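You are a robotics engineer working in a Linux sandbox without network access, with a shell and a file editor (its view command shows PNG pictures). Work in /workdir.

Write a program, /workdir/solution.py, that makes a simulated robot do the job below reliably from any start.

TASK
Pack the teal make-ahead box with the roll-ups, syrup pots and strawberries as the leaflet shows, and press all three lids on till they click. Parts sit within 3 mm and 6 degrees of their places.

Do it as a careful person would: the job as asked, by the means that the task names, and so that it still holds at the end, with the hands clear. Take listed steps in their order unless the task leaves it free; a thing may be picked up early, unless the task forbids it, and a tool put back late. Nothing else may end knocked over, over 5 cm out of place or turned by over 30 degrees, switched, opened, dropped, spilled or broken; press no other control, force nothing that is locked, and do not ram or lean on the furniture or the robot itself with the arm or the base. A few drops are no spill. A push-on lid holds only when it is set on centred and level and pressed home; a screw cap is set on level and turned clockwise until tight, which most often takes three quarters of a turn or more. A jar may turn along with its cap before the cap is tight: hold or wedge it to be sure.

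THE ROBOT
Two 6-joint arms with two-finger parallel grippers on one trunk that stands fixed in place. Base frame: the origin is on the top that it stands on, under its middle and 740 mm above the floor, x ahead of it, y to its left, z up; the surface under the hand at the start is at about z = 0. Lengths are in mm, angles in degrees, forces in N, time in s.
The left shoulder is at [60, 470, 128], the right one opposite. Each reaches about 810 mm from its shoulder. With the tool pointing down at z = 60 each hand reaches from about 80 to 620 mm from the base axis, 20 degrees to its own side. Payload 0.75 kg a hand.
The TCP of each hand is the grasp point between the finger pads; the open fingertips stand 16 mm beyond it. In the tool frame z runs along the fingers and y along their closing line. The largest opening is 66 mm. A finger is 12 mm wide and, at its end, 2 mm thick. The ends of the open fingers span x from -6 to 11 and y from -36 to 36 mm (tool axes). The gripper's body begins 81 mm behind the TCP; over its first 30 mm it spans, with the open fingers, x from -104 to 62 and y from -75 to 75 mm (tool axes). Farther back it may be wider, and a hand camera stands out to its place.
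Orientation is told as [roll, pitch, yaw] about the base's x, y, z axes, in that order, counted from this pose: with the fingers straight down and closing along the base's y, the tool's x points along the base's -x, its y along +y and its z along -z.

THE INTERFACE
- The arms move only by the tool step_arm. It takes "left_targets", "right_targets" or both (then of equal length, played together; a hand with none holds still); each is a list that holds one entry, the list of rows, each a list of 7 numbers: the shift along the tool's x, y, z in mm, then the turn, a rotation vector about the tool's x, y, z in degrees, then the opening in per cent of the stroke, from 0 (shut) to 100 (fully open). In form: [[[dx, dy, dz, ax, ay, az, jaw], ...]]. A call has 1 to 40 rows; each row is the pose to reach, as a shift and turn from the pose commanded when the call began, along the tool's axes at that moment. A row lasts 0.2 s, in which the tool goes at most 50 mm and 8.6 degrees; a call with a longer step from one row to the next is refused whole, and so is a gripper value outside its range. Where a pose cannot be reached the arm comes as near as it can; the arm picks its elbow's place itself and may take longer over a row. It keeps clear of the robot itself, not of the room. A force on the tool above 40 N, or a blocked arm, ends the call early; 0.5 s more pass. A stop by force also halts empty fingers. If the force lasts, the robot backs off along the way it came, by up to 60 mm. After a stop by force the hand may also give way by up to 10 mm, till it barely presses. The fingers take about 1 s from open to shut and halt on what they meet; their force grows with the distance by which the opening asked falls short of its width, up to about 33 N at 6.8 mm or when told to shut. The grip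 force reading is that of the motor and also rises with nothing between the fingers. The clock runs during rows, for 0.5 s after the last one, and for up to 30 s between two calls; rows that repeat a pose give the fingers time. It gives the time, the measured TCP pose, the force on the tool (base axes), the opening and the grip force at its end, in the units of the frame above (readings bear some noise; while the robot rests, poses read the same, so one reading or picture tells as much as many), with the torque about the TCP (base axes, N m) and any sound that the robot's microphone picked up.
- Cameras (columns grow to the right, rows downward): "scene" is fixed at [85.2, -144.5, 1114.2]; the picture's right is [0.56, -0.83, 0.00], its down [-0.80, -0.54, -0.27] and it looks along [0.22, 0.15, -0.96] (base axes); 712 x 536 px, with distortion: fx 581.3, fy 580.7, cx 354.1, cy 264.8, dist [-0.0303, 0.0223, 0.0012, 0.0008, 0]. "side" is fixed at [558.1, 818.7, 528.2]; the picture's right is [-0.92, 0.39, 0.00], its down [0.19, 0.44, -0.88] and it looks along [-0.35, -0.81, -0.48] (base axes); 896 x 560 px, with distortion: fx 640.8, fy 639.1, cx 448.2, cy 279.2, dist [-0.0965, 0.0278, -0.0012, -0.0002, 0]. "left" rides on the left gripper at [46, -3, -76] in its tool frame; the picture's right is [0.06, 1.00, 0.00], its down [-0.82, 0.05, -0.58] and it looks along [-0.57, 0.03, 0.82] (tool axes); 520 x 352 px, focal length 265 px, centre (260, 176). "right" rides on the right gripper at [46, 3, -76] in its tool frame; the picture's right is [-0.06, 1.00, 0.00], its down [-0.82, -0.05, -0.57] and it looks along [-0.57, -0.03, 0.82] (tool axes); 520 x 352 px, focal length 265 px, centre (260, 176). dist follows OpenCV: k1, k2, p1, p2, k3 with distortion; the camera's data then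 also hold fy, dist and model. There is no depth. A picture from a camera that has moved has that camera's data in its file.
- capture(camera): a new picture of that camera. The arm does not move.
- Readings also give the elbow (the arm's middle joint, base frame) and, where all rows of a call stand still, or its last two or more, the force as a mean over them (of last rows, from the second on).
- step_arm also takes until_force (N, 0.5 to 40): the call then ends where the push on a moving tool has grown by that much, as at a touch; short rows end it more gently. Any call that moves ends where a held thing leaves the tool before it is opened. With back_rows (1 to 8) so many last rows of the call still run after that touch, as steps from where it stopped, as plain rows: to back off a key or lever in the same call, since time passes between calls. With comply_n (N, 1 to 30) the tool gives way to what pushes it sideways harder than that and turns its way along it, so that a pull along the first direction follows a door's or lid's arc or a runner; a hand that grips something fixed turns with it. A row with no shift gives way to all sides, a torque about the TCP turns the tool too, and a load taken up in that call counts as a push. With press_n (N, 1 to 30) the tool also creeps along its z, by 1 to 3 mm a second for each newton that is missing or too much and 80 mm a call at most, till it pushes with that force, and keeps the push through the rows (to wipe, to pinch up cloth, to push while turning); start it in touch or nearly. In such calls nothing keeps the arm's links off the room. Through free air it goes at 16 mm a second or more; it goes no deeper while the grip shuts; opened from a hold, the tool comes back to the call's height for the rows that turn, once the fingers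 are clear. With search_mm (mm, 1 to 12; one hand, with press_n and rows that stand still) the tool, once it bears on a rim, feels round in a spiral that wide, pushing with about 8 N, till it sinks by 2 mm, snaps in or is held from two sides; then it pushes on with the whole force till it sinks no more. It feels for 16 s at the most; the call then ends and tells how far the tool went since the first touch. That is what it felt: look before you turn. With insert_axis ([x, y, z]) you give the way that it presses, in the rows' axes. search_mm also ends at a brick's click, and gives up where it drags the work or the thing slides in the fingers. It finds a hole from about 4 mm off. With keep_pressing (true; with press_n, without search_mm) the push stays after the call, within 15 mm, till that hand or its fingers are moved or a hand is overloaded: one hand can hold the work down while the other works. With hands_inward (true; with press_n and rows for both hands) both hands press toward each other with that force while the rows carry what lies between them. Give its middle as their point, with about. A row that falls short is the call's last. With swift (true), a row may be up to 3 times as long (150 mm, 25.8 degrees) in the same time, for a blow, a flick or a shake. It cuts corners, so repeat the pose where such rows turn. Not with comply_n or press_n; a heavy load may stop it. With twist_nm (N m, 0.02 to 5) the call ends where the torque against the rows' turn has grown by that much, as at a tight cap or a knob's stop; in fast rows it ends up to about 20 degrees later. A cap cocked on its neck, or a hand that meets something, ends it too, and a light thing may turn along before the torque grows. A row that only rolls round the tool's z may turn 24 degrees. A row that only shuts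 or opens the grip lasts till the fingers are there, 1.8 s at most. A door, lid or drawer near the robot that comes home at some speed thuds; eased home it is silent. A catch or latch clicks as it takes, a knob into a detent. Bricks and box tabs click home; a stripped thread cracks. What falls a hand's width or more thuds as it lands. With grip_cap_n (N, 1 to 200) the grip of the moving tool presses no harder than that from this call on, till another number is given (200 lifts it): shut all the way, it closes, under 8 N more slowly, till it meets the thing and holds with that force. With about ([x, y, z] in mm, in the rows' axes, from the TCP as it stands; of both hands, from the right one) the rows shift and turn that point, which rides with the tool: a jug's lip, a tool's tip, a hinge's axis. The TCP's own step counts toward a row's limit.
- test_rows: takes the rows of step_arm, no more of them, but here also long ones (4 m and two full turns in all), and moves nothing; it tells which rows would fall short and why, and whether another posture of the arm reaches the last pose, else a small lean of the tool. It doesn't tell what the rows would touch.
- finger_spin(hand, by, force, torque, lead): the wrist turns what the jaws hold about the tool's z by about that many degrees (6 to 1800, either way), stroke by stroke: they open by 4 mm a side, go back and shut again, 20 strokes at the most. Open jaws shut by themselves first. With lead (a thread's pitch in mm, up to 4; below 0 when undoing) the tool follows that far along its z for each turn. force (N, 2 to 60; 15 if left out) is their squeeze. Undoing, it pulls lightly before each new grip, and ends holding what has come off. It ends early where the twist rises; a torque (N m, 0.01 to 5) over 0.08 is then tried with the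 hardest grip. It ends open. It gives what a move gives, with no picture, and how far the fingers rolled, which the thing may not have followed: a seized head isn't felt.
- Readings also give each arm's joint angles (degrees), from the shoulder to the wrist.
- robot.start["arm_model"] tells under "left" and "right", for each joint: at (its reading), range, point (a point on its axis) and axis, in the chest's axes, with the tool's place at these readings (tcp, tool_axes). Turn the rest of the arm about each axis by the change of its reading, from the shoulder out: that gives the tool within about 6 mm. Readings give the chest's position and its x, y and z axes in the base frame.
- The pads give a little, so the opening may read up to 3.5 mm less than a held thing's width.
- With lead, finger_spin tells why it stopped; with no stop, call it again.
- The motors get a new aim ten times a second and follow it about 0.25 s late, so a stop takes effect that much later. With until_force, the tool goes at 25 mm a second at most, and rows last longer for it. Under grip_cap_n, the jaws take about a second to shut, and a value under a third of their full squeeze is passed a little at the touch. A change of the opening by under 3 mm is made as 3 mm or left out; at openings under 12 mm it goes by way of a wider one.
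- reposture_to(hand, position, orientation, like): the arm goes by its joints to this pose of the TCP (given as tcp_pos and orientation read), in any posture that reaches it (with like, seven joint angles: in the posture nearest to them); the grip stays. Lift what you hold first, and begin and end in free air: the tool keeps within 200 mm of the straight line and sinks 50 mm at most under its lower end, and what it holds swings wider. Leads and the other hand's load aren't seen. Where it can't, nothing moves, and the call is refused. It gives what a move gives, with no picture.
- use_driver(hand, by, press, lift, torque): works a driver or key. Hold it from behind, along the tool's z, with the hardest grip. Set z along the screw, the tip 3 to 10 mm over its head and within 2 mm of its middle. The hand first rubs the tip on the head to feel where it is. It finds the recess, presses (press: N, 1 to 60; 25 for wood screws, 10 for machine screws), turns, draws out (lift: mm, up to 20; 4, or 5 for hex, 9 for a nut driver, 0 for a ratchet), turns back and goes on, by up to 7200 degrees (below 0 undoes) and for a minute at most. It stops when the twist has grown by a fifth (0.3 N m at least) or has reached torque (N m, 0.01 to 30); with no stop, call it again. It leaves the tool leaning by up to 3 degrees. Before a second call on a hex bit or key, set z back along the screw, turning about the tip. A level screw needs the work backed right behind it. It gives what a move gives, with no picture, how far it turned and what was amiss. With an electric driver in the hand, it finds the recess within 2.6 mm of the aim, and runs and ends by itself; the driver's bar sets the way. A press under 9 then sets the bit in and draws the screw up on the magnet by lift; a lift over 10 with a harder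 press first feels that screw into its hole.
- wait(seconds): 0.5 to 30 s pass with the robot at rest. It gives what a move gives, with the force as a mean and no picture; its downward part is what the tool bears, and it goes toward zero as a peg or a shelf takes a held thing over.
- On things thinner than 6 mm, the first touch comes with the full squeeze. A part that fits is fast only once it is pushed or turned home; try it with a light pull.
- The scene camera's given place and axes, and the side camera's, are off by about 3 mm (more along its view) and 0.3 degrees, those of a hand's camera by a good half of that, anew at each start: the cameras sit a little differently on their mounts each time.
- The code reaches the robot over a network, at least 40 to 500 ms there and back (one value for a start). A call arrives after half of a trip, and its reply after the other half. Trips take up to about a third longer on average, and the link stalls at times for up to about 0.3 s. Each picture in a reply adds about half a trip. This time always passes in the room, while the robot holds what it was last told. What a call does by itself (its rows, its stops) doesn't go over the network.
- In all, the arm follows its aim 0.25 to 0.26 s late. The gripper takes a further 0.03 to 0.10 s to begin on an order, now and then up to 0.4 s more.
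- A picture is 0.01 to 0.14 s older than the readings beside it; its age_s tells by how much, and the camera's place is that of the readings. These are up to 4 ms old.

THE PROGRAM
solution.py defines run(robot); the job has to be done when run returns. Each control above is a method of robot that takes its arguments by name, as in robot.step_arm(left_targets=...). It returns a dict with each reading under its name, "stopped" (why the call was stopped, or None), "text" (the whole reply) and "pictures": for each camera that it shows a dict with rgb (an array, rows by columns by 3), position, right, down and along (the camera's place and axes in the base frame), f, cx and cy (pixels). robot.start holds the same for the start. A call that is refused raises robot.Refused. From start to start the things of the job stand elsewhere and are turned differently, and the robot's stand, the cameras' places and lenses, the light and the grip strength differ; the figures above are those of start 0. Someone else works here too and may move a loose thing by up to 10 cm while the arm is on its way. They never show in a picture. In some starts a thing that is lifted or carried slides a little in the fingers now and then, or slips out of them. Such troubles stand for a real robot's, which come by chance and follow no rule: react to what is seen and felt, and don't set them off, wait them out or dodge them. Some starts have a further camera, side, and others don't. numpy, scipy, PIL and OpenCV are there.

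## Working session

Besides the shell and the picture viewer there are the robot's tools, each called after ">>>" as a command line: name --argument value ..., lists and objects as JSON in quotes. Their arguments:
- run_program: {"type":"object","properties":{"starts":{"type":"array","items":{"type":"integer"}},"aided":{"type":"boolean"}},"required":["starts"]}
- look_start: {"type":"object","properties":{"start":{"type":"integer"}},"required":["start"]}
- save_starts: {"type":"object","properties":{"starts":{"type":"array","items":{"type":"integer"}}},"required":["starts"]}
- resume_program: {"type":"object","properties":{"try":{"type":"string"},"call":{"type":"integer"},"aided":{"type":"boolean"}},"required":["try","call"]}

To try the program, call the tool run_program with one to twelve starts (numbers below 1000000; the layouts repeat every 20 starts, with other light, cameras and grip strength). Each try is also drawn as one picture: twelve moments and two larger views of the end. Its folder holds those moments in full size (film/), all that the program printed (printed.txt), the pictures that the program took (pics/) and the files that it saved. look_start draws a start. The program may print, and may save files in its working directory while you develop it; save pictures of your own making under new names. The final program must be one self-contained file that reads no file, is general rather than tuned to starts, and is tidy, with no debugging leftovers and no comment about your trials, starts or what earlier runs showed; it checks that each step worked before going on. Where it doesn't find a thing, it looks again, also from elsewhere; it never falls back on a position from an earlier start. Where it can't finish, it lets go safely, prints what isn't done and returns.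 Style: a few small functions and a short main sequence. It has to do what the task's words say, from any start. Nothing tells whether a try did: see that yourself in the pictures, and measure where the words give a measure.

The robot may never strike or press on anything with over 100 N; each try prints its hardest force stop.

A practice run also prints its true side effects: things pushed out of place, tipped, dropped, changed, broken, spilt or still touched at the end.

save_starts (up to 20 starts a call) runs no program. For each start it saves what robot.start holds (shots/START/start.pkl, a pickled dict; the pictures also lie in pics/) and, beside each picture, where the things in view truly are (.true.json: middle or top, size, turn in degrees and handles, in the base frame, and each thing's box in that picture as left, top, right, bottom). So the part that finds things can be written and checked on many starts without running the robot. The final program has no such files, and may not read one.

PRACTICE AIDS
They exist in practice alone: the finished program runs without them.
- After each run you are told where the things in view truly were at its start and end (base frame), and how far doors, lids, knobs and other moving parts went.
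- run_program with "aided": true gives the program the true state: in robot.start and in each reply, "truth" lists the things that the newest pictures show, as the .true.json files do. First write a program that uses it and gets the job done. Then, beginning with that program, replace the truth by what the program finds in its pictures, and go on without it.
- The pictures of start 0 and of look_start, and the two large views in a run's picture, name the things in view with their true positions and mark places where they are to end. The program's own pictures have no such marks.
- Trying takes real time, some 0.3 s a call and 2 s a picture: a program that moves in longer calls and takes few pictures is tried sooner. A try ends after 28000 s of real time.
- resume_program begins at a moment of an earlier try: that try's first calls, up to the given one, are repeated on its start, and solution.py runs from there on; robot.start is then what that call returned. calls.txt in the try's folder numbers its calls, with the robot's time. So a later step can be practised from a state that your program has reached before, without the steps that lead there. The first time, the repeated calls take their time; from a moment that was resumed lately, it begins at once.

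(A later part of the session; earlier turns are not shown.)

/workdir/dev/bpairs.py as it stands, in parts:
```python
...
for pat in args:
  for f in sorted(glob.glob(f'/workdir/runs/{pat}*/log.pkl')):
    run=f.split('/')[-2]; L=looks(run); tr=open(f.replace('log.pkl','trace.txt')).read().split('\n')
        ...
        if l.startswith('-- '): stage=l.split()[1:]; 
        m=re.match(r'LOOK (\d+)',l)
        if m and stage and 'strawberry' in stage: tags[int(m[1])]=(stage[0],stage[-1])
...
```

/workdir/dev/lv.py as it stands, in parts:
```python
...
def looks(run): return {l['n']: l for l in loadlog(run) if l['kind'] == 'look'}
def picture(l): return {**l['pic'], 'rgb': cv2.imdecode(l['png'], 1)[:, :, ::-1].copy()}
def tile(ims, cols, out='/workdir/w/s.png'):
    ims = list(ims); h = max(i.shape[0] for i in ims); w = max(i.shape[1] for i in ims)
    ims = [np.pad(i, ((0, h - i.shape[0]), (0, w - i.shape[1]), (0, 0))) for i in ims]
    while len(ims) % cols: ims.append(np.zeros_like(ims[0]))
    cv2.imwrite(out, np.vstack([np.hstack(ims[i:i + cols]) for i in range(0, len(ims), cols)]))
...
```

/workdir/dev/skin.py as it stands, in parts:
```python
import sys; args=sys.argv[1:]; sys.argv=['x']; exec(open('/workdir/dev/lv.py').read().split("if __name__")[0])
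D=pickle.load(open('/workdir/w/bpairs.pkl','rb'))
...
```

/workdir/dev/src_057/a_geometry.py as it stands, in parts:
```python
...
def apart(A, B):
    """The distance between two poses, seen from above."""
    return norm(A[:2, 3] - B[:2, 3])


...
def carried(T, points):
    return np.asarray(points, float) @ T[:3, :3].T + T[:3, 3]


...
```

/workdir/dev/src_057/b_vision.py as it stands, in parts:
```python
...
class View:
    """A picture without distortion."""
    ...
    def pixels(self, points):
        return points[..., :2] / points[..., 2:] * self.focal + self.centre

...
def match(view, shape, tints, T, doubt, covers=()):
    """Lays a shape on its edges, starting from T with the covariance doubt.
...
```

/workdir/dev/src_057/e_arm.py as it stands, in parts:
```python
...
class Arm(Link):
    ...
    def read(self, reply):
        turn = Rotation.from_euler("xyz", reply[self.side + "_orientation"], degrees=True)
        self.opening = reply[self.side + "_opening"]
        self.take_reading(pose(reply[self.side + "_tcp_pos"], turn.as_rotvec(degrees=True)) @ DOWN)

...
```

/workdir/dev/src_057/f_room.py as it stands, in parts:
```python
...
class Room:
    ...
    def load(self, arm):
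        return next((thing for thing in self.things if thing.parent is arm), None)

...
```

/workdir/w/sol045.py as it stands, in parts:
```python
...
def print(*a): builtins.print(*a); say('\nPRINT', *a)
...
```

```bash
cd /workdir && cat dev/src/b_vision.py; cat dev/dbg.py; cat dev/lv.py
```

```text
# ---------------------------------------------------------------- pictures

GRAZE = 0.3
WOOD = np.array([190, 152, 110])
WOOD_RANGE = ((18, 46), (0.25, 0.58), (60, 252))
SHINE_RANGE = ((-99, 999), (-1, 0.28), (150, 999))
GLARE_RANGE = ((-99, 999), (-1, 2), (220, 999))


def in_range(image, bounds):
    """From 0 to 1: whether colours lie within soft bounds of hue, saturation and value."""
    hsv = cv2.cvtColor(image.astype(np.float32), cv2.COLOR_RGB2HSV)
    hsv[..., 0] = (hsv[..., 0] + 60) % 360 - 60
    low, high = np.array(bounds, float).T
    return np.clip(np.minimum(hsv - low, high - hsv) / (4, 0.12, 50) + 0.5, 0, 1).prod(-1)


def latitude(light):
    """The grey levels that a contrast makes at this brightness, of which the cameras leave few in highlights."""
    return np.minimum(light + 40, 2 * (280 - light))


class View:
    """A picture without distortion."""

    def __init__(self, picture):
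        rgb = picture["rgb"]
        self.focal = picture["f"]
        self.centre = np.array([picture["cx"], picture["cy"]]) - 0.5
        if picture.get("dist") is not None:
            u, v = self.centre
            given = np.array([[self.focal, 0, u], [0, picture["fy"], v], [0, 0, 1]])
            ideal = np.array([[self.focal, 0, u], [0, self.focal, v], [0, 0, 1]])
            rgb = cv2.undistort(rgb, given, np.array(picture["dist"], float), None, ideal)
        self.image = cv2.GaussianBlur(rgb.astype(np.float32), (0, 0), 0.6)
        self.size = np.array(rgb.shape[1::-1])
        turn = Rotation.from_matrix(np.c_[picture["right"], picture["down"], picture["along"]])
        self.told_pose = pose(picture["position"], turn.as_rotvec(degrees=True))

    def pixels(self, points):
        return points[..., :2] / points[..., 2:] * self.focal + self.centre

    def rays(self, pixels):
        return np.c_[(pixels - self.centre) / self.focal, np.ones(len(pixels))]

    def holds(self, pixels):
        return ((pixels > 3) & (pixels < self.size - 4)).all(-1)

    def colours(self, pixels):
        return cv2.remap(self.image, pixels.astype(np.float32), None, cv2.INTER_LINEAR,
                         borderMode=cv2.BORDER_REPLICATE)

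    @cached_property
    def balance(self):
        """The gains that undo light and colour cast, with the table top as a white card."""
        wood = in_range(self.image, WOOD_RANGE) > 0.5
        return WOOD / np.median(self.image[wood], axis=0) if wood.mean() > 0.03 else 1


class Outline:
    """The edges of a shape that a view shows, given the shape's pose T in the camera."""

    def __init__(self, view, shape, T, covers=()):
        points, turn = carried(T, shape.points), T[:3, :3]
        rays = points @ turn / norm(points, axis=1, keepdims=True)
        a, b = -(shape.face_a * rays).sum(1), -(shape.face_b * rays).sum(1)
        drawn = np.where(shape.sharp, (a > 0) | (b > 0), a * b < 0)
        # A broad face at a grazing angle mirrors what lies beyond it, so its far edge does not show.
        mirror = (np.maximum(a, b) < GRAZE) & np.where(a > b, shape.broad_a, shape.broad_b)
        i = np.flatnonzero(drawn & ~mirror & (points[:, 2] > 20))
        i = i[view.holds(view.pixels(points[i]))]
        for cover, place, grow in [*covers, (shape, T, -0.1)]:
            i = i[cover.depth(place, points[i] / points[i, 2:], grow) > points[i, 2] - 0.3]
        points, self.index = points[i], i
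        self.pixels, self.play = view.pixels(points), 0.3 * view.focal / points[:, 2]
        step = view.pixels(points + 0.1 * shape.along[i] @ turn.T) - self.pixels + 1e-9
        self.tangent = step / norm(step, axis=1, keepdims=True)
        self.normal = self.tangent @ [[0, 1], [-1, 0]]
        inside = [np.isfinite(shape.depth(T, view.rays(self.pixels + s * self.normal))) for s in (0.6, -0.6)]
        self.normal[inside[0]] *= -1
        self.outer = inside[0] != inside[1]
        self.weight = np.minimum(10 * norm(step, axis=1) * shape.length[i], 6) * np.where(self.outer, 1, 0.3)
        pull = np.c_[self.normal, -(self.normal * points[:, :2]).sum(1) / points[:, 2]]
        pull = pull * view.focal / points[:, 2:] @ turn
        self.slopes = np.c_[pull, np.radians(np.cross(shape.points[i], pull))]

    def evidence(self, view, tints, reach):
        """Where edges cross each sample's normal, and how much each looks like the shape's."""
        steps = np.arange(-2 * reach - 6, 2 * reach + 7) / 2
        line = self.pixels[:, None] + steps[:, None] * self.normal[:, None]
        strips = [view.colours(line + s * self.tangent[:, None]) for s in (-1, 0, 1)]
        colour = sum(strips) / 3
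        scale = latitude(ndimage.uniform_filter1d(colour.mean(2), 9, axis=1))
        change = norm(np.roll(colour, -1, 1) - np.roll(colour, 1, 1), axis=2) / scale
        sideways = norm(strips[2] - strips[0], axis=2) / scale / 2
        before, after = np.roll(change, 1, 1), np.roll(change, -1, 1)
        peak = (change > before) & (change >= after) & (abs(steps) <= reach)
        offset = steps + peak * 0.25 * (before - after) / np.minimum(before - 2 * change + after, -1e-6)
        hues = np.array([tint(colour) for tint in tints])
        drop = np.clip((np.roll(hues, 4, 2) - np.roll(hues, -4, 2)).max(0), -0.2, 0.8)
        likeness = np.where(self.outer[:, None], 0.2 + drop, 0.6)
        return offset, peak * likeness * change ** 2 / (change ** 2 + 4 * sideways ** 2 + 0.04 ** 2)


def best_guess(outline, strength, doubt, reach):
    """The step of pose, among those that the doubt allows, that lays most samples on edges."""
    random = np.random.default_rng(0)
    rows, middle = np.arange(len(strength))[:, None], strength.shape[1] // 2
    mean, spread, firmness = np.zeros(6), doubt, inv(doubt)
    for blur in np.geomspace(max(reach / 5, 1.5), 0.8, 6):
        field = np.minimum(ndimage.gaussian_filter1d(strength, 2 * blur, axis=1) * 5 * blur, 1)
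        guesses = random.multivariate_normal(mean, spread, 600, check_valid="ignore")
        columns = np.clip(np.rint(2 * outline.slopes @ guesses.T).astype(int) + middle, 0, 2 * middle)
        score = 0.1 * outline.weight @ field[rows, columns] - 0.5 * (guesses @ firmness * guesses).sum(1)
        best = guesses[np.argsort(score)[-30:]]
        mean, spread = best[-8:].mean(0), 1.5 * np.cov(best.T)
    return mean


Fit = namedtuple("Fit", "pose information pull share score length surprise")


def match(view, shape, tints, T, doubt, covers=()):
    """Lays a shape on its edges, starting from T with the covariance doubt.

    Gives the pose, the information and the pull that the edges have on it, and how much
    they confirm of the silhouette (share) and of the whole length of edges in view (score);
    None if little is in view.
    """
    expected, firmness = T, inv(doubt)
    for stage in range(4):
        outline = Outline(view, shape, T, covers)
        if outline.weight.sum() < 25:
            return None
        J = outline.slopes
        if stage == 0:
            reach = int(np.clip(3 * np.sqrt(np.percentile((J @ doubt * J).sum(1), 80)), 3, 60))
            T = nudged(T, best_guess(outline, outline.evidence(view, tints, reach)[1], doubt, reach))
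            continue
        offset, strength = outline.evidence(view, tints, 7)
        step, so_far = np.zeros(6), twist(inv(expected) @ T)
        for blur in np.geomspace(2.5 / stage, 0.6, 6):
            miss, width = offset - (J @ step)[:, None], np.hypot(blur, outline.play)
            vote = strength * np.exp(-0.5 * (miss / width[:, None]) ** 2)
            total = vote.sum(1)
            weight = outline.weight * total / (total + 0.15) / (15 * width ** 2)
            information = J.T @ (J * weight[:, None])
            pull = J.T @ (weight * (vote * miss).sum(1) / (total + 1e-9))
            step += np.linalg.solve(information + firmness, pull - firmness @ (so_far + step))
        T = nudged(T, step)
    confirmed = np.minimum(total / np.where(outline.outer, 0.6, 0.45), 1)
    share, score = (np.average(confirmed, weights=outline.weight * k + 1e-6) for k in (outline.outer, 1))
    shift = twist(inv(expected) @ T)
    return Fit(T, information, firmness @ shift, share, score, outline.weight.sum(), shift @ firmness @ shift)


def dullness(view, shape, T):
    """How much of the top edge of a plate at T fails to shine white."""
    half, _, top = shape.bounds[-1]
    pixels = view.pixels(carried(T, block(np.linspace(6 - half, half - 6, 25), (-1.5, 0, 1.5), [top])))
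    shine = in_range(view.colours(pixels.reshape(25, 3, 2)) * view.balance, SHINE_RANGE).max(1)
    return 1 - np.average(shine, weights=view.holds(pixels[1::3]) + 1e-6)


CELL = 2.5
TABLE = np.stack(np.meshgrid(np.arange(-40, 600, CELL), np.arange(-620, 660, CELL), indexing="ij"), -1)
OPEN_TABLE = (TABLE[..., 0] < 540) & (norm(TABLE, axis=2) > 130)


def footprint(solids, yaw):
    """A pattern that is positive under the solids and negative round them."""
    corners = [carried(level(yaw=yaw), solid)[:, 1::-1] / CELL for solid in solids]
    half = int(abs(np.vstack(corners)).max()) + 7

    def filled(groups):
        mask = np.zeros((2 * half + 1, 2 * half + 1), np.uint8)
        for points in groups:
            cv2.fillConvexPoly(mask, cv2.convexHull(np.rint((points + half) * 8).astype(np.int32)), 1, shift=3)
        return mask

    inside, distance = filled(corners), ndimage.distance_transform_edt(1 - filled([np.vstack(corners)]))
    round_it = (distance > 1) & (distance < 5)
    return (inside / inside.sum() - round_it / round_it.sum()).astype(np.float32)


def roundness(plan, radius):
    """Up to 1: how much of a circle round each cell the edges of a picture follow."""
    slopes = cv2.Sobel(plan, -1, 1, 0) + 1j * cv2.Sobel(plan, -1, 0, 1)
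    edges = (slopes ** 2).sum(-1)
    edges /= abs(edges) + (0.5 * plan.mean(-1) + 20) ** 2
    steps = np.arange(-12, 13) * CELL
    ways = steps + 1j * steps[:, None]
    ring = np.exp(-((abs(ways) - radius) / CELL) ** 2 - 2j * np.angle(ways))
    return fftconvolve(edges, ring / abs(ring).sum(), "same").real


def likely_places(view, camera, kind):
    """Where a kind of thing stands out in its colour or by its round rim: (x, y, yaw), the likeliest first."""
    solids = kind.solids[:kind.coloured]
    corners = np.vstack(solids)
    likeness = np.max([in_range(view.image * view.balance, colour) for colour in kind.colours], axis=0)
    likeness = np.maximum(likeness, 0.3 * in_range(view.image, GLARE_RANGE))    # sunlight washes colours out
    layers, plans = np.dstack([kind.tints[0](view.image), likeness]).astype(np.float32), []
    for z in [kind.top] if kind.rim else np.linspace(corners[:, 2].min(), corners[:, 2].max(), 5)[2:]:
        seen = carried(inv(camera), np.dstack([TABLE, np.full(TABLE.shape[:2], z + 3 - kind.bottom)]))
        pixels = view.pixels(np.maximum(seen, (-np.inf, -np.inf, 1))).astype(np.float32)
        plans.append(cv2.remap(layers, pixels, None, cv2.INTER_LINEAR, borderMode=cv2.BORDER_REPLICATE))
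    plan = np.mean(plans, axis=0)
    yaws = [0] if len(kind.turns) > 2 else np.arange(0, 180, np.degrees(5 / abs(corners[:, :2]).max()))
    patterns = [footprint(solids, yaw) for yaw in yaws]
    coloured = plan[..., 1] * (view.holds(pixels) & OPEN_TABLE)
    scores = np.array([cv2.filter2D(coloured, -1, pattern.clip(0)) for pattern in patterns])
    if kind.rim:
        scores = (roundness(view.colours(pixels), kind.rim) - 0.4) * np.clip(2.5 * scores, 0, 1)
    else:
        scores *= [cv2.filter2D(plan.sum(-1), -1, pattern) for pattern in patterns]
    best, room = scores.max(0), max(13, int(np.ptp(corners[:, :2], axis=0).min() / CELL))
    peaks = np.argwhere((best == ndimage.maximum_filter(best, room)) & (best > 0.04))
    peaks = sorted(map(tuple, peaks), key=lambda cell: -best[cell])
    return [(*TABLE[i, j], yaws[scores[:, i, j].argmax()]) for i, j in peaks]


# ================================================================ development only
import os, pickle, time, builtins, traceback
np.set_printoptions(precision=2, suppress=True, linewidth=200)
NAMES = {'make-ahead box': BOX, 'long divider': LONG, 'short divider': SHORT, 'roll-up rack': RACK, 'french toast roll-up': ROLL,
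         'syrup pot': POT, 'syrup pot lid': CAP, 'garnish strawberry': BERRY, 'make-ahead box lid': LID}
DBG = dict(n=0, log=[], fits=[], truth=None, room=None, calls=0, reply=None)
LOGF = open(os.environ.get('TRACE', 'trace.txt'), 'w')
def say(*a, **k): builtins.print(*a, file=LOGF, **k); LOGF.flush()
def print(*a): builtins.print(*a); say('\nPRINT', *a)
def truth_of(r):
    t = r.get('truth')
    return None if t is None else (t['things'] if isinstance(t, dict) else t)
def true_pose(t):
    k = NAMES[t['name']]
    return level(t['centre'][0], t['centre'][1], t['centre'][2] - (k.top + k.bottom) / 2, t['yaw'])
def show(T): return '(%.1f %.1f %.1f | %.1f tilt %.1f)' % (*T[:3, 3], heading(T), np.degrees(np.arccos(min(1, abs(T[2, 2])))))
def packed(r):
    r = dict(r); r['pictures'] = {n: {**p, 'rgb': cv2.imencode('.png', p['rgb'][:, :, ::-1])[1]} for n, p in r.get('pictures', {}).items()}
    return r
class Spy:
    def __init__(s, r): s.r = r; s.Refused = r.Refused; s.start = r.start; DBG['log'].append(dict(kind='start', r=packed(r.start)))
    def step_arm(s, **k):
        DBG['calls'] += 1; DBG['reply'] = r = s.r.step_arm(**k); DBG['log'].append(dict(kind='step', k=k, r=packed(r))); return r
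    def capture(s, camera):
        DBG['calls'] += 1; r = s.r.capture(camera=camera); DBG['truth'] = truth_of(r); q = packed(r); DBG['pic'] = q['pictures'][camera]
        DBG['log'].append(dict(kind='capture', camera=camera, r=q)); return r
_send = Arm.send
def send(self, aims, **o):
    try: _send(self, aims, **o)
    finally:
        r = DBG['reply']; s = self.side
        extra = [l for l in r['text'].split('\n') if l and not l.startswith(('left_', 'right_', 'chest', 'clock', 'stops so far', 'left joints', 'right joints'))]
        say(f"\n  #{DBG['calls']} t={r['clock']:.0f} {s[0]} {show(self.pose)} o{self.opening} F{r[s + '_contact_force']} g{r[s + '_grasp_force']}", o or '', r['stopped'] or '', extra or '', end='')
        DBG['log'].append(dict(kind='move', side=s, r={k: v for k, v in r.items() if k not in ('pictures', 'truth')}, aim=self.aim, way=self.way.copy(), pose=self.pose))
Arm.send = send
_move = Arm.move
def move(self, *goals, **o):
    _move(self, *goals, **o); say(' miss', self.miss(goals[-1]).round(1), end=''); DBG['log'][-1]['goal'] = goals[-1]; DBG['log'][-1]['opt'] = o
Arm.move = move
_measure = Room.measure
_fit = Room.fit
def fit(self, *a):
    f = _fit(self, *a); DBG.setdefault('each', []).append(f); return f
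Room.fit = fit
def measure(self, shot, thing, slacks=()):
    DBG['each'] = []; before = thing.place(); ok = _measure(self, shot, thing, slacks)
    each = ' '.join('-' if f is None else '%.2f/%.2f/%.0f' % (f.share, f.score, f.surprise) for f in DBG['each'])
    if ok is not None or slacks or DBG['each'][0]: DBG['fits'].append((thing, ok, twist(inv(before) @ thing.place()), each if slacks or not ok else ''))
    return ok
Room.measure = measure
def record(self, name):
    cam = self.cameras[name]
    jpg = DBG['pic']['rgb']
    DBG['log'].append(dict(kind='look', n=DBG['n'], name=name, png=jpg, pic={k: v for k, v in DBG['pic'].items() if k != 'rgb'}, cam=cam.place(), truth=DBG['truth'],
                           things=[(t.kind.name, t.place(), t.parent.side if isinstance(t.parent, Arm) else None, {f[0]: f[1] for f in DBG['fits']}.get(t)) for t in self.known()],
                           arms={s: (a.place(), a.opening, a.angles, a.errors, self.cameras[s].pose) for s, a in self.arms.items()}))
_look = Room.look
def look(self, name, *a, **k):
    DBG['fits'] = []; t0 = time.process_time(); lost = [t for t in a if not t.known]; out = _look(self, name, *a, **k); DBG['n'] += 1
    cam = self.cameras[name]; txt = []
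    for thing, ok, d, focus in DBG['fits']:
        s = f"{thing.kind.name}{'' if ok else ' NO' if ok is not None else ' ??'}" + (f' <{focus}>' if focus else '')
        if abs(d).max() > 1.2: s += ' d' + str(d.round(1))
        c = [true_pose(t) for t in DBG['truth'] or [] if NAMES.get(t['name']) is thing.kind]
        if c and ok:
            P = thing.place(); T = min(c, key=lambda T: norm(T[:3, 3] - P[:3, 3])); e = P[:3, 3] - T[:3, 3]
            y = 0 if thing.kind.turns is ROUND else wrap(heading(P) - heading(T), 360 / len(thing.kind.turns))
            if abs(e).max() > 3 or abs(y) > 2.5: s += ' ERR(%.1f %.1f %.1f|%.1f)' % (*e, y)
        if s != thing.kind.name: txt.append(s)
    txt += [f"SOUGHT {t.kind.name} {show(t.place()) if t.known else 'MISSING'}" for t in lost]
    say(f"\nLOOK {DBG['n']} #{DBG['calls']} {name} {time.process_time() - t0:.1f}s:", '; '.join(txt), end='')
    record(self, name)
    return out
Room.look = look
_cal = Room.calibrate_arm
def cal(self, arm):
    DBG['fits'] = []; scores = []; f0 = Room.fit
    def spy(s, *a): f = f0(s, *a); scores.append('-' if f is None else '%.2f/%.2f/%.0f' % (f.share, f.score, f.surprise)); return f
    Room.fit = spy
    try: ok = _cal(self, arm)
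    finally: Room.fit = f0
    DBG['n'] += 1; say(f"\nLOOK {DBG['n']} #{DBG['calls']} {arm.side} 0s: CAL <{ok} {' '.join(scores)}>", end=''); record(self, arm.side)
    return ok
Room.calibrate_arm = cal
def _wrap(name):
    f = globals()[name]
    def g(*a, **k):
        say(f"\n-- {name}", *[x.kind.name for x in a if isinstance(x, (Seat, Thing))], *[x.side for x in a if isinstance(x, Arm)], end='')
        return f(*a, **k)
    globals()[name] = g
for _n in ('fill', 'approach', 'grasp', 'shift', 'carry', 'insert', 'let_go', 'press', 'recover'): _wrap(_n)
_lower = lower
def lower(room, arm, seat, turn, height):
    _lower(room, arm, seat, turn, height); say(' OFF', seat.offset().round(1), end='')
_filled = Seat.filled
def filled(self, margin=0):
    ok = _filled(self, margin)
    if margin and ok: return ok
    say(f"\nCHECK {self.kind.name} {ok} offset {self.offset()} tries {self.tries} rel {twist(inv(self.place()) @ self.thing.place()).round(1)}", end='')
    B = [true_pose(t) for t in DBG['truth'] or [] if t['name'] == 'make-ahead box']
    c = [t for t in DBG['truth'] or [] if NAMES.get(t['name']) is self.kind]
    if B and c and self.base and self.tries:
        t = min(c, key=lambda t: norm(t['centre'] - self.thing.place()[:3, 3])); say(' TRUE in box', show(inv(B[0]) @ true_pose(t)), t['tilt'], end='')
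    return ok
Seat.filled = filled
_run = run
def run(robot):
    try: _run(Spy(robot))
    except Exception: print(traceback.format_exc())
    finally: pickle.dump(DBG['log'], open(os.environ.get('LOG', 'log.pkl'), 'wb'))
"""lv.py RUN n,n,n cols scale [raw] [crop=x,y,w,h]  : overlays of logged looks (turned upright)"""
import sys, pickle, glob
import numpy as np, cv2
np.set_printoptions(precision=2, suppress=True, linewidth=220)
for f in sorted(glob.glob('/workdir/dev/src/*.py')): exec(compile(open(f).read(), f, 'exec'))
KIND = {k.name: k for k in list(globals().values()) if isinstance(k, Kind)}
def loadlog(run): return pickle.load(open(glob.glob(f'/workdir/runs/{run}*/log.pkl')[0], 'rb'))
def looks(run): return {l['n']: l for l in loadlog(run) if l['kind'] == 'look'}
def picture(l): return {**l['pic'], 'rgb': cv2.imdecode(l['png'], 1)[:, :, ::-1].copy()}
def tile(ims, cols, out='/workdir/w/s.png'):
    ims = list(ims); h = max(i.shape[0] for i in ims); w = max(i.shape[1] for i in ims)
    ims = [np.pad(i, ((0, h - i.shape[0]), (0, w - i.shape[1]), (0, 0))) for i in ims]
    while len(ims) % cols: ims.append(np.zeros_like(ims[0]))
    cv2.imwrite(out, np.vstack([np.hstack(ims[i:i + cols]) for i in range(0, len(ims), cols)]))
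def coversof(l):
    back = inv(l['cam']); c = [(KIND[n].shape, back @ T, .7) for n, T, *_ in l['things']]
    return c + [(Shape(both_fingers(FINGER, a[1]) + HAND, 3), back @ a[0], 1.) for a in l['arms'].values()]
def overlay(l, scale=1.5, raw=False, gamma=.8, crop=None):
    v = View(picture(l)); src = picture(l)['rgb'] if l['name'] != 'scene' else v.image
    im = cv2.resize((255 * np.clip(src / 255, 0, 1) ** gamma).astype(np.uint8)[:, :, ::-1], None, fx=scale, fy=scale, interpolation=cv2.INTER_CUBIC)
    if not raw:
        cov = coversof(l); oks = [t[3] for t in l['things']] + ['f', 'f']
        for k, (sh, T, _) in enumerate(cov):
            o = Outline(v, sh, T, cov[:k] + cov[k + 1:]); col = {True: (0, 255, 0), False: (0, 0, 255), None: (255, 128, 0), 'f': (255, 0, 255)}[oks[k] if oks[k] in (None, 'f') else bool(oks[k])]
            for p in o.pixels: cv2.circle(im, tuple(np.round(((p + .5) * scale - .5) * 4).astype(int)), 3, col, -1, shift=2)
    if l['name'] != 'scene': im = im[::-1, ::-1].copy()
    if crop: x, y, w, h = (int(c * scale) for c in crop); im = im[y:y + h, x:x + w].copy()
    cv2.putText(im, f"{l['n']} {l['name']}", (5, 20), 0, .7, (0, 255, 255), 2)
    return im
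if __name__ == '__main__':
    L = looks(sys.argv[1]); ns = [n for part in sys.argv[2].split(',') for n in range(int(part.split('-')[0]), int(part.split('-')[-1]) + 1)]
    crop = [list(map(int, a[5:].split(','))) for a in sys.argv if a.startswith('crop=')]; g = [float(a[2:]) for a in sys.argv if a.startswith('g=')]
    tile([overlay(L[n], float(sys.argv[4]), 'raw' in sys.argv, g[0] if g else .8, crop[0] if crop else None) for n in ns if n in L], int(sys.argv[3]))
```

```bash
cd /workdir && cat > dev/bcrop.py <<'E'
"""bcrop.py RUN fromlook tolook: crops round the strawberries"""
import sys; a=sys.argv[1:]; sys.argv=['x']; exec(open('/workdir/dev/lv.py').read().split("if __name__")[0])
L=looks(a[0]); ims=[]
for n in range(int(a[1]),int(a[2])+1):
    l=L.get(n)
    if not l or l['name']=='scene': continue
    v=View(picture(l))
    for t in l['things']:
        if t[0]=='strawberry' and t[3]:
            c=carried(inv(l['cam'])@t[1],(0,0,15)); 
            if c[2]>float(a[3]): continue
            p=v.pixels(c); s=28*v.focal/c[2]
            M=np.array([[-s/130,0,p[0]+s],[0,-s/130,p[1]+s]])
            im=cv2.warpAffine(picture(l)['rgb'][:,:,::-1],M,(260,260),flags=cv2.INTER_CUBIC|cv2.WARP_INVERSE_MAP)
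            im=(255*(im/255)**.7).astype(np.uint8)
            u=[x for x in l['truth'] or [] if x['name']=='garnish strawberry']; u=min(u,key=lambda x:norm(x['centre']-t[1][:3,3]))['tilt'] if u else -1
            cv2.putText(im,f"{n} {l['name'][0]} d{c[2]:.0f} t{u}",(3,15),0,.5,(0,255,255),1); ims.append(im)
tile(ims[:30],6)
E
grep -n -o "^LOOK [0-9]* \|^-- fill strawberry" runs/058_start175/trace.txt | grep -A1 fill; python3 dev/bcrop.py 058_start175 175 215 230
```

```text
569:-- fill strawberry
573:LOOK 176 
--
679:-- fill strawberry
683:LOOK 207 
```

View /workdir/w/s.png

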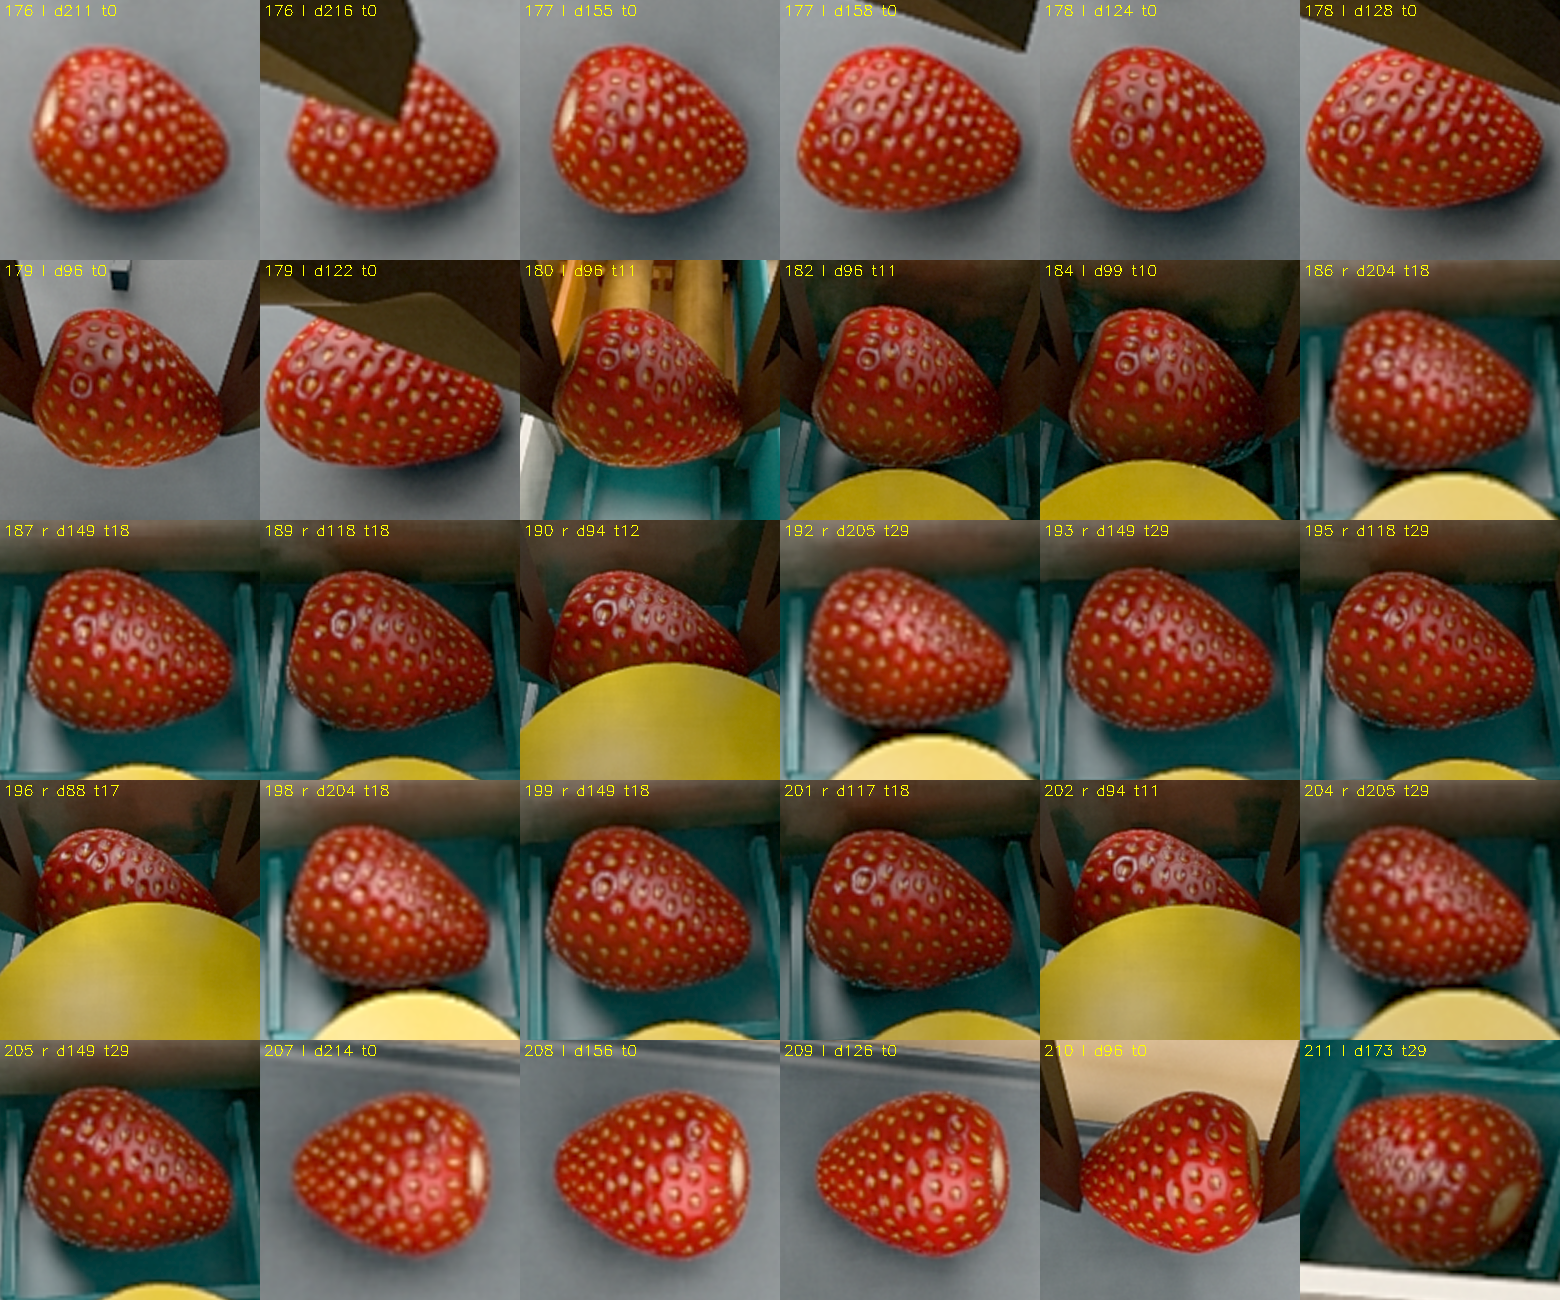

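```bash
cd /workdir && ls dev/*.py dev/*.sh | tr '\n' ' '; echo; for r in $(grep -l "^RES" runs/*/trace.txt | cut -d/ -f2 | cut -d_ -f1 | sort -u); do echo "== $r"; python3 dev/relsum.py $r 2>&1 | grep -E "^(all|\['drop'\]|\['step'\]|\['lean'\]|\['step', 'drop')" ; done
```

```text
dev/b1.py dev/bcrop.py dev/berry.py dev/berrytrue.py dev/bias.py dev/bpairs.py dev/breach.py dev/bshow.py dev/bst.py dev/bstat.py dev/btilt.py dev/byaw.py dev/c1.py dev/c2.py dev/cal55.py dev/caldata.py dev/calfit.py dev/calrep.py dev/calres.py dev/cap.py dev/case.py dev/cases.py dev/checks.py dev/creep.py dev/creep2.py dev/creep3.py dev/dbg.py dev/drift.py dev/e1.py dev/e2.py dev/e3.py dev/e4.py dev/e5.py dev/e6.py dev/ed.py dev/elb.py dev/elb2.py dev/elb3.py dev/elb4.py dev/er.py dev/ex1.py dev/ex2.py dev/ex3.py dev/ex4.py dev/ex_creep.py dev/ex_off.py dev/ex_roll.py dev/ex_roll2.py dev/exlib.py dev/exp_berry.py dev/exp_drop.py dev/exp_rel.py dev/exp_rel2.py dev/exp_rel3.py dev/exp_t.py dev/f1.py dev/final.py dev/fit.py dev/graze.py dev/h2.py dev/h3.py dev/h4.py dev/h5.py dev/heap.py dev/heldno.py dev/heldroll.py dev/heldtrue.py dev/hints.py dev/hopg.py dev/inbox.py dev/inbox2.py dev/inner.py dev/ins.py dev/jl.py dev/k1.py dev/k2.py dev/k3.py dev/k4.py dev/kin_test.py dev/lag.py dev/lag2.py dev/lag3.py dev/leaf.py dev/leaf2.py dev/leaf3.py dev/leaf4.py dev/leaf5.py dev/lv.py dev/minx.py dev/mk.sh dev/mnt.py dev/mnt2.py dev/mnt3.py dev/mnt4.py dev/mountdiff.py dev/multi.py dev/multi2.py dev/ortho.py dev/ortho2.py dev/ortho3.py dev/ov.py dev/p1.py dev/p125.py dev/p2.py dev/p3.py dev/p4.py dev/plot.py dev/potdbg.py dev/potpic.py dev/pots.py dev/pots2.py dev/pots3.py dev/pots4.py dev/q1.py dev/q2.py dev/q3.py dev/q4.py dev/q5.py dev/q6.py dev/r1.py dev/r2.py dev/r3.py dev/r4.py dev/reachmap.py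 dev/rebuild.py dev/recall.py dev/relbias.py dev/release.py dev/relerr.py dev/relg.py dev/relsum.py dev/replay.py dev/rev.py dev/rolldata.py dev/rollgrip.py dev/rolltint.py dev/rolltrue.py dev/rollx.py dev/rolly.py dev/s1.py dev/s2.py dev/s3.py dev/scene.py dev/score.py dev/seen.py dev/seg.sh dev/settle.py dev/settle2.py dev/sheet.py dev/skin.py dev/slide2.py dev/slide3.py dev/slides.py dev/stats.py dev/story.py dev/sum.py dev/surv.py dev/surv2.py dev/survey.py dev/t1.py dev/t10.py dev/t11.py dev/t12.py dev/t13.py dev/t14.py dev/t15.py dev/t2.py dev/t3.py dev/t4.py dev/t5.py dev/t6.py dev/t7.py dev/t8.py dev/t9.py dev/tint2.py dev/tint3.py dev/tints.py dev/tool.py dev/tp.py dev/tr.sh dev/tray.py dev/tray2.py dev/v0.py dev/why.py dev/wig.py dev/x1.py dev/x2.py 
== 052
all                        n=159 rolled 20  off 15  dx -0.1±1.3 dy -0.0±1.0 z 27.1
['drop']2                  n= 47 rolled 10  off  6  dx 0.0±1.7 dy 0.2±1.0 z 25.1
['drop']3.6                n= 55 rolled  7  off  5  dx 0.2±1.2 dy -0.2±0.9 z 27.2
['drop']5.2                n= 57 rolled  3  off  4  dx -0.3±1.1 dy 0.0±1.1 z 28.8
['step']3.2                n= 77 rolled  5  off  3  dx -0.2±1.1 dy -0.3±0.9 z 27.1
['step']None               n= 82 rolled 15  off 12  dx 0.1±1.5 dy 0.3±1.1 z 27.2
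['lean']-4                 n= 80 rolled 16  off  8  dx -0.1±1.3 dy -0.1±1.0 z 27.2
['lean']0                  n= 79 rolled  4  off  7  dx 0.0±1.3 dy 0.0±1.0 z 27.1
['step', 'drop']3.2 2      n= 25 rolled  5  off  2  dx -0.1±1.3 dy -0.1±0.8 z 25.2
['step', 'drop']3.2 3.6    n= 25 rolled  0  off  1  dx -0.2±1.0 dy -0.3±0.8 z 27.0
['step', 'drop']3.2 5.2    n= 27 rolled  0  off  0  dx -0.3±0.9 dy -0.3±0.9 z 28.9
['step', 'drop']None 2     n= 22 rolled  5  off  4  dx 0.1±2.0 dy 0.6±1.0 z 24.9
['step', 'drop']None 3.6   n= 30 rolled  7  off  4  dx 0.5±1.3 dy -0.0±1.1 z 27.3
['step', 'drop']None 5.2   n= 30 rolled  3  off  4  dx -0.3±1.1 dy 0.3±1.1 z 28.7
== 053
all                        n=284 rolled 53  off 12  dx 0.1±1.2 dy 0.2±0.8 z 31.1
['drop']4.6                n= 77 rolled  8  off  4  dx 0.4±1.0 dy -0.0±0.7 z 27.9
['drop']5.8                n= 73 rolled  4  off  4  dx 0.3±1.4 dy -0.1±0.8 z 29.1
['drop']hop2.5             n= 48 rolled 12  off  2  dx -0.3±1.0 dy 0.4±0.9 z 33.3
['drop']hop3.5             n= 45 rolled 18  off  1  dx -0.3±1.0 dy 0.6±0.7 z 33.8
['drop']hop4.8             n= 41 rolled 11  off  1  dx -0.5±0.8 dy 0.5±0.8 z 35.3
['step']44                 n=284 rolled 53  off 12  dx 0.1±1.2 dy 0.2±0.8 z 31.1
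['lean']0                  n=284 rolled 53  off 12  dx 0.1±1.2 dy 0.2±0.8 z 31.1
['step', 'drop']44 4.6     n= 77 rolled  8  off  4  dx 0.4±1.0 dy -0.0±0.7 z 27.9
['step', 'drop']44 5.8     n= 73 rolled  4  off  4  dx 0.3±1.4 dy -0.1±0.8 z 29.1
['step', 'drop']44 hop2.5  n= 48 rolled 12  off  2  dx -0.3±1.0 dy 0.4±0.9 z 33.3
['step', 'drop']44 hop3.5  n= 45 rolled 18  off  1  dx -0.3±1.0 dy 0.6±0.7 z 33.8
['step', 'drop']44 hop4.8  n= 41 rolled 11  off  1  dx -0.5±0.8 dy 0.5±0.8 z 35.3
== 056
all                        n=145 rolled 35  off 12  dx 0.4±1.2 dy 0.6±1.0 z 30.5
['drop']hop12              n= 23 rolled  2  off  6  dx -0.3±1.1 dy 1.4±1.0 z 33.0
['drop']hop4               n= 22 rolled 16  off  1  dx 0.1±1.3 dy 1.1±1.1 z 33.7
['drop']hop8               n= 20 rolled  6  off  1  dx -0.4±1.5 dy 0.7±0.8 z 32.9
['drop']ins10.5            n= 26 rolled  1  off  2  dx 0.6±1.1 dy 0.0±0.8 z 27.7
['drop']ins3.5             n= 28 rolled  6  off  1  dx 0.5±0.6 dy 0.2±0.9 z 28.9
['drop']ins7               n= 26 rolled  4  off  1  dx 1.1±0.9 dy 0.4±0.7 z 28.5
['step']44                 n=145 rolled 35  off 12  dx 0.4±1.2 dy 0.6±1.0 z 30.5
['lean']0                  n=145 rolled 35  off 12  dx 0.4±1.2 dy 0.6±1.0 z 30.5
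['step', 'drop']44 hop12   n= 23 rolled  2  off  6  dx -0.3±1.1 dy 1.4±1.0 z 33.0
['step', 'drop']44 hop4    n= 22 rolled 16  off  1  dx 0.1±1.3 dy 1.1±1.1 z 33.7
['step', 'drop']44 hop8    n= 20 rolled  6  off  1  dx -0.4±1.5 dy 0.7±0.8 z 32.9
['step', 'drop']44 ins10.5 n= 26 rolled  1  off  2  dx 0.6±1.1 dy 0.0±0.8 z 27.7
['step', 'drop']44 ins3.5  n= 28 rolled  6  off  1  dx 0.5±0.6 dy 0.2±0.9 z 28.9
['step', 'drop']44 ins7    n= 26 rolled  4  off  1  dx 1.1±0.9 dy 0.4±0.7 z 28.5
== 057
all                        n= 96 rolled 18  off 17  dx 0.6±1.3 dy 0.9±1.1 z 30.1
['drop']hop12              n= 12 rolled  2  off  2  dx 0.4±1.1 dy 1.5±0.7 z 33.5
['drop']hop15              n= 13 rolled  0  off  2  dx -0.3±1.1 dy 1.4±0.7 z 32.8
['drop']hop18              n= 20 rolled 11  off  3  dx 0.4±0.9 dy 1.9±1.3 z 33.0
['drop']ins11              n= 17 rolled  0  off  3  dx 0.8±0.9 dy 0.4±1.3 z 28.0
['drop']ins14              n= 15 rolled  2  off  1  dx 1.0±0.9 dy 0.3±0.5 z 27.6
['drop']ins17              n= 19 rolled  3  off  6  dx 0.9±1.9 dy 0.5±1.0 z 27.0
['step']44                 n= 96 rolled 18  off 17  dx 0.6±1.3 dy 0.9±1.1 z 30.1
['lean']0                  n= 96 rolled 18  off 17  dx 0.6±1.3 dy 0.9±1.1 z 30.1
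['step', 'drop']44 hop12   n= 12 rolled  2  off  2  dx 0.4±1.1 dy 1.5±0.7 z 33.5
['step', 'drop']44 hop15   n= 13 rolled  0  off  2  dx -0.3±1.1 dy 1.4±0.7 z 32.8
['step', 'drop']44 hop18   n= 20 rolled 11  off  3  dx 0.4±0.9 dy 1.9±1.3 z 33.0
['step', 'drop']44 ins11   n= 17 rolled  0  off  3  dx 0.8±0.9 dy 0.4±1.3 z 28.0
['step', 'drop']44 ins14   n= 15 rolled  2  off  1  dx 1.0±0.9 dy 0.3±0.5 z 27.6
['step', 'drop']44 ins17   n= 19 rolled  3  off  6  dx 0.9±1.9 dy 0.5±1.0 z 27.0
```

```bash
cd /workdir && sed -n 585,612p runs/058_start175/trace.txt | cut -c1-230
```

```text
-- insert strawberry left
-- carry strawberry left
  #471 t=773 l (262.4 187.8 122.4 | -178.5 tilt 10.4) o41.2 F[0.5, -0.1, -0.4] g2.9    miss [-0.3  0.9  1.9]
  #472 t=778 l (243.1 -28.3 121.7 | -89.4 tilt 0.8) o41.2 F[-2.6, 6.0, -1.1] g3.3    miss [-0.4  0.1  0.6]
LOOK 180 #473 left 0.6s: box <0.83/0.75/2 0.84/0.76/0> ERR(4.6 1.2 0.4|0.2); rack ERR(4.3 1.4 1.2|0.3); roll-up ERR(5.0 1.1 0.7|0.6); roll-up ERR(5.3 1.5 0.3|0.5); pot lid ERR(4.3 1.2 1.4|0.0); pot lid ERR(4.9 0.7 0.9|0.0); strawb
LOOK 181 #474 right 0.8s: box <0.91/0.83/1 0.93/0.84/0> ERR(4.6 1.2 0.4|0.2); rack ERR(4.2 1.4 1.2|0.3); roll-up ERR(4.6 1.2 1.2|0.3); roll-up ERR(5.0 1.1 0.7|0.6); roll-up ERR(5.2 1.4 0.3|0.5); roll-up ERR(4.5 1.3 1.6|0.1); pot l
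  #475 t=783 l (242.6 -28.5 46.9 | -89.5 tilt 0.8) o41.2 F[0.1, -1.3, 0.9] g3.0    miss [-0.9 -0.3  0.1]
  #476 t=784 l (242.5 -29.1 37.6 | -89.4 tilt 0.8) o41.2 F[0.5, -1.2, 1.5] g3.7    miss [-0.9 -0.9  0.8]
LOOK 182 #477 left 0.5s: box <1.00/0.86/2 1.00/0.93/0> ERR(4.6 1.2 0.4|0.2); rack ERR(4.3 1.4 1.2|0.3); roll-up ERR(5.0 1.1 0.7|0.6); roll-up ERR(5.3 1.4 0.3|0.5); pot lid ERR(4.1 1.2 1.5|0.0); pot lid ERR(4.8 0.7 0.9|0.0); short 
LOOK 183 #478 right 0.6s: box <0.92/0.80/1 0.94/0.82/0> ERR(4.5 1.2 0.4|0.1); pot lid ERR(4.1 1.2 1.6|0.0); pot lid ERR(4.8 0.7 0.9|0.0); short divider ERR(4.6 0.5 0.7|0.2); strawberry <0.86/0.86/0 0.86/0.86/0> ERR(4.6 2.6 0.7|1.1
  #479 t=786 l (243.1 -28.3 33.0 | -89.5 tilt 0.8) o41.2 F[0.3, -0.2, 1.0] g3.2    miss [-0.4  0.1 -1.8] OFF [0.9 9.2 0.1]
  #480 t=788 l (243.2 -28.7 28.4 | -89.4 tilt 0.6) o41.2 F[-0.7, 0.3, 2.5] g3.6    miss [-0.2 -0.4 -0.9]
LOOK 184 #481 left 0.5s: box <1.00/0.88/1 1.00/0.92/0> ERR(4.7 1.5 0.4|0.1); rack ERR(4.4 1.7 1.2|0.2); roll-up ERR(5.2 1.3 0.6|0.5); roll-up ERR(5.4 1.6 0.3|0.4); pot lid ERR(4.9 0.9 0.9|0.0); short divider ERR(4.7 0.8 0.7|0.1); 
LOOK 185 #482 right 0.6s: box <0.93/0.83/1 0.94/0.84/0> ERR(4.6 1.5 0.4|0.0); pot lid ERR(4.0 1.5 1.6|0.0); pot lid ERR(4.8 0.8 0.9|0.0); short divider ERR(4.6 0.7 0.7|0.1); strawberry <0.86/0.86/0 0.86/0.86/0> ERR(4.4 5.3 -1.0|1.
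  #483 t=790 l (244.3 -30.2 30.8 | -89.4 tilt 0.8) o41.2 F[-1.3, 4.0, -0.9] g3.1    miss [ 0.6  0.3 -0.3]
-- let_go strawberry box left
  #484 t=792 l (242.8 -30.5 31.1 | -89.5 tilt 0.9) o44.2 F[1.0, -1.5, -0.1] g0.1   
  #485 t=793 l (243.6 -30.7 43.2 | -89.5 tilt 1.0) o44.2 F[-0.2, -0.5, -2.3] g0.0    miss [ 0.8 -0.  -0.9]
  #486 t=796 l (244.4 -31.0 95.7 | -89.3 tilt 0.9) o44.2 F[0.0, -0.1, -1.7] g0.2    miss [ 1.1  0.5 -0.4]
-- approach strawberry right
  #488 t=806 l (317.3 165.0 210.6 | 70.3 tilt 32.1) o66.1 F[2.5, -1.3, 0.3] g0.0    miss [ 1.1  0.5 -1. ]
  #489 t=809 r (242.8 -60.3 138.7 | -89.8 tilt 0.4) o65.8 F[-1.7, -3.5, -0.2] g0.0    miss [0.2 0.7 0.8]
LOOK 186 #490 right 0.7s: box <0.93/0.88/1 0.92/0.88/0> ERR(4.6 1.1 0.4|0.2); rack ERR(4.2 1.3 1.2|0.3); roll-up ERR(4.6 1.1 1.2|0.3); roll-up ERR(5.0 0.9 0.6|0.6); roll-up ERR(4.2 1.3 0.3|0.5); roll-up ERR(4.5 1.1 1.6|0.1); pot l
  #491 t=811 r (243.6 -24.2 97.0 | -86.9 tilt 0.3) o65.8 F[-1.2, -3.8, 0.7] g0.1    miss [0.5 0.1 1. ]
LOOK 187 #492 right 0.6s: box <0.96/0.91/2 0.96/0.91/1> ERR(4.6 1.2 0.4|0.1); rack ERR(4.3 1.4 1.2|0.3); roll-up ERR(4.6 1.3 1.2|0.3); roll-up ERR(5.0 1.1 0.7|0.6); roll-up ERR(4.3 1.4 0.3|0.4); pot lid ERR(4.1 1.1 1.6|0.0); pot l
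LOOK 188 #493 left 0.7s: box <0.81/0.78/6 0.81/0.78/2> ERR(4.5 1.2 0.4|0.1); rack ERR(4.2 1.4 1.2|0.2); roll-up ERR(4.5 1.2 1.2|0.3); roll-up ERR(4.9 1.1 0.6|0.6); roll-up ERR(4.2 1.4 0.2|0.4); roll-up ERR(4.5 1.3 1.6|0.1); pot li
CHECK strawberry False offset [2.67 0.56 3.14] tries 1 rel [-0.2  2.7  0.4 -0.2 -0.4  3.1] TRUE in box (32.0 46.0 4.3 | 91.0 tilt 0.0) 18
-- shift strawberry right
```

```bash
cd /workdir && free -g | head -2; du -sh runs | cat; ls runs | cut -d_ -f1 | sort | uniq -c | tail -22 | tr '\n' ' '; python3 - <<'E'
import pickle,collections
D=pickle.load(open('/workdir/w/bpairs.pkl','rb'))
print(len(D),collections.Counter(d['run'][:3] for d in D))
print(collections.Counter((d['inbox'],d['stage'],d['truth']['tilt']) for d in D if not d['held']).most_common(30))
E
```

```text
               total        used        free      shared  buff/cache   available
Mem:               3           0           2           0           1           3
32G	runs
     10 037       3 038      12 039       1 040       1 041       4 042      12 043      12 044      12 045       4 046      10 047       1 048      12 049      12 050       2 051      12 052      12 053      12 054      12 055       8 056       6 057      12 058 1634 Counter({'047': 600, '045': 188, '050': 186, '049': 183, '044': 179, '055': 168, '054': 130})
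[((True, 'approach', 0), 353), ((False, 'approach', 0), 310), ((False, 'grasp', 0), 152), ((True, 'approach', 39), 78), ((True, 'approach', 29), 69), ((True, 'approach', 18), 38), ((True, 'grasp', 39), 29), ((True, 'grasp', 0), 19), ((True, 'grasp', 29), 18), ((True, 'approach', 128), 12), ((True, 'approach', 141), 11), ((False, 'approach', 29), 10), ((False, 'approach', 39), 10), ((True, 'grasp', 18), 10), ((True, 'approach', 25), 10), ((True, 'approach', 86), 10), ((True, 'approach', 132), 9), ((True, 'grasp', 128), 6), ((True, 'approach', 45), 6), ((True, 'approach', 40), 6), ((True, 'approach', 38), 6), ((False, 'approach', 18), 6), ((True, 'approach', 46), 6), ((False, 'grasp', 29), 5), ((False, 'grasp', 39), 5), ((True, 'grasp', 25), 5), ((True, 'approach', 140), 5), ((True, 'approach', 30), 4), ((True, 'approach', 32), 4), ((True, 'approach', 24), 4)]
```

```bash
cd /workdir && cat > dev/bset.py <<'E'
"""bset.py RUNPREFIX...: small crops round each strawberry look -> w/bset.pkl"""
import sys; args=sys.argv[1:]; sys.argv=['x']; exec(open('/workdir/dev/lv.py').read().split("if __name__")[0])
import re
out=[]
for pat in args:
  for f in sorted(glob.glob(f'/workdir/runs/{pat}*/log.pkl')):
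    run=f.split('/')[-2]; L=looks(run); tr=open(f.replace('log.pkl','trace.txt')).read().split('\n'); tags={}; stage=None
    for l in tr:
        if l.startswith('-- '): stage=l.split()[1:]
        m=re.match(r'LOOK (\d+)',l)
        if m and stage and 'strawberry' in stage: tags[int(m[1])]=(stage[0],stage[-1])
    for n,(st,side) in tags.items():
        l=L.get(n)
        if not l or l['name']!=side or not l['truth']: continue
        box=[t[1] for t in l['things'] if t[0]=='box']; bs=[t for t in l['things'] if t[0]=='strawberry']
        if not box or len(bs)<2: continue
        tool=l['arms'][side][0]; k=min(range(len(bs)),key=lambda k:apart(bs[k][1],tool)); t=bs[k]
        u=[x for x in l['truth'] if x['name']=='garnish strawberry']
        if not u or not t[3]: continue
        u=min(u,key=lambda u:norm(u['centre'][:2]-t[1][:2,3]))
        if norm(u['centre'][:2]-t[1][:2,3])>25: continue
        T=inv(l['cam'])@t[1]; v=View(picture(l)); p=v.pixels(carried(T,(0,0,15))); x,y=np.clip(p.astype(int)-90,0,v.size-180)
        pic={**l['pic'],'rgb':picture(l)['rgb'][y:y+180,x:x+180].copy(),'cx':l['pic']['cx']-x,'cy':l['pic']['cy']-y}
        out.append(dict(run=run,n=n,k=k,stage=st,side=side,pic=pic,T=T,place=t[1],truth=u,held=bool(t[2]),box=box[0],inbox=bool((abs((inv(box[0])@t[1])[:2,3])<(115,93)).all())))
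pickle.dump(out,open('/workdir/w/bset.pkl','wb')); print(len(out))
E
rm w/bpairs.pkl; time python3 dev/bset.py 044 045 047 049 050 054 055 058
```

```text
2311
real	0m39.194s
user	0m35.503s
sys	0m2.526s
```

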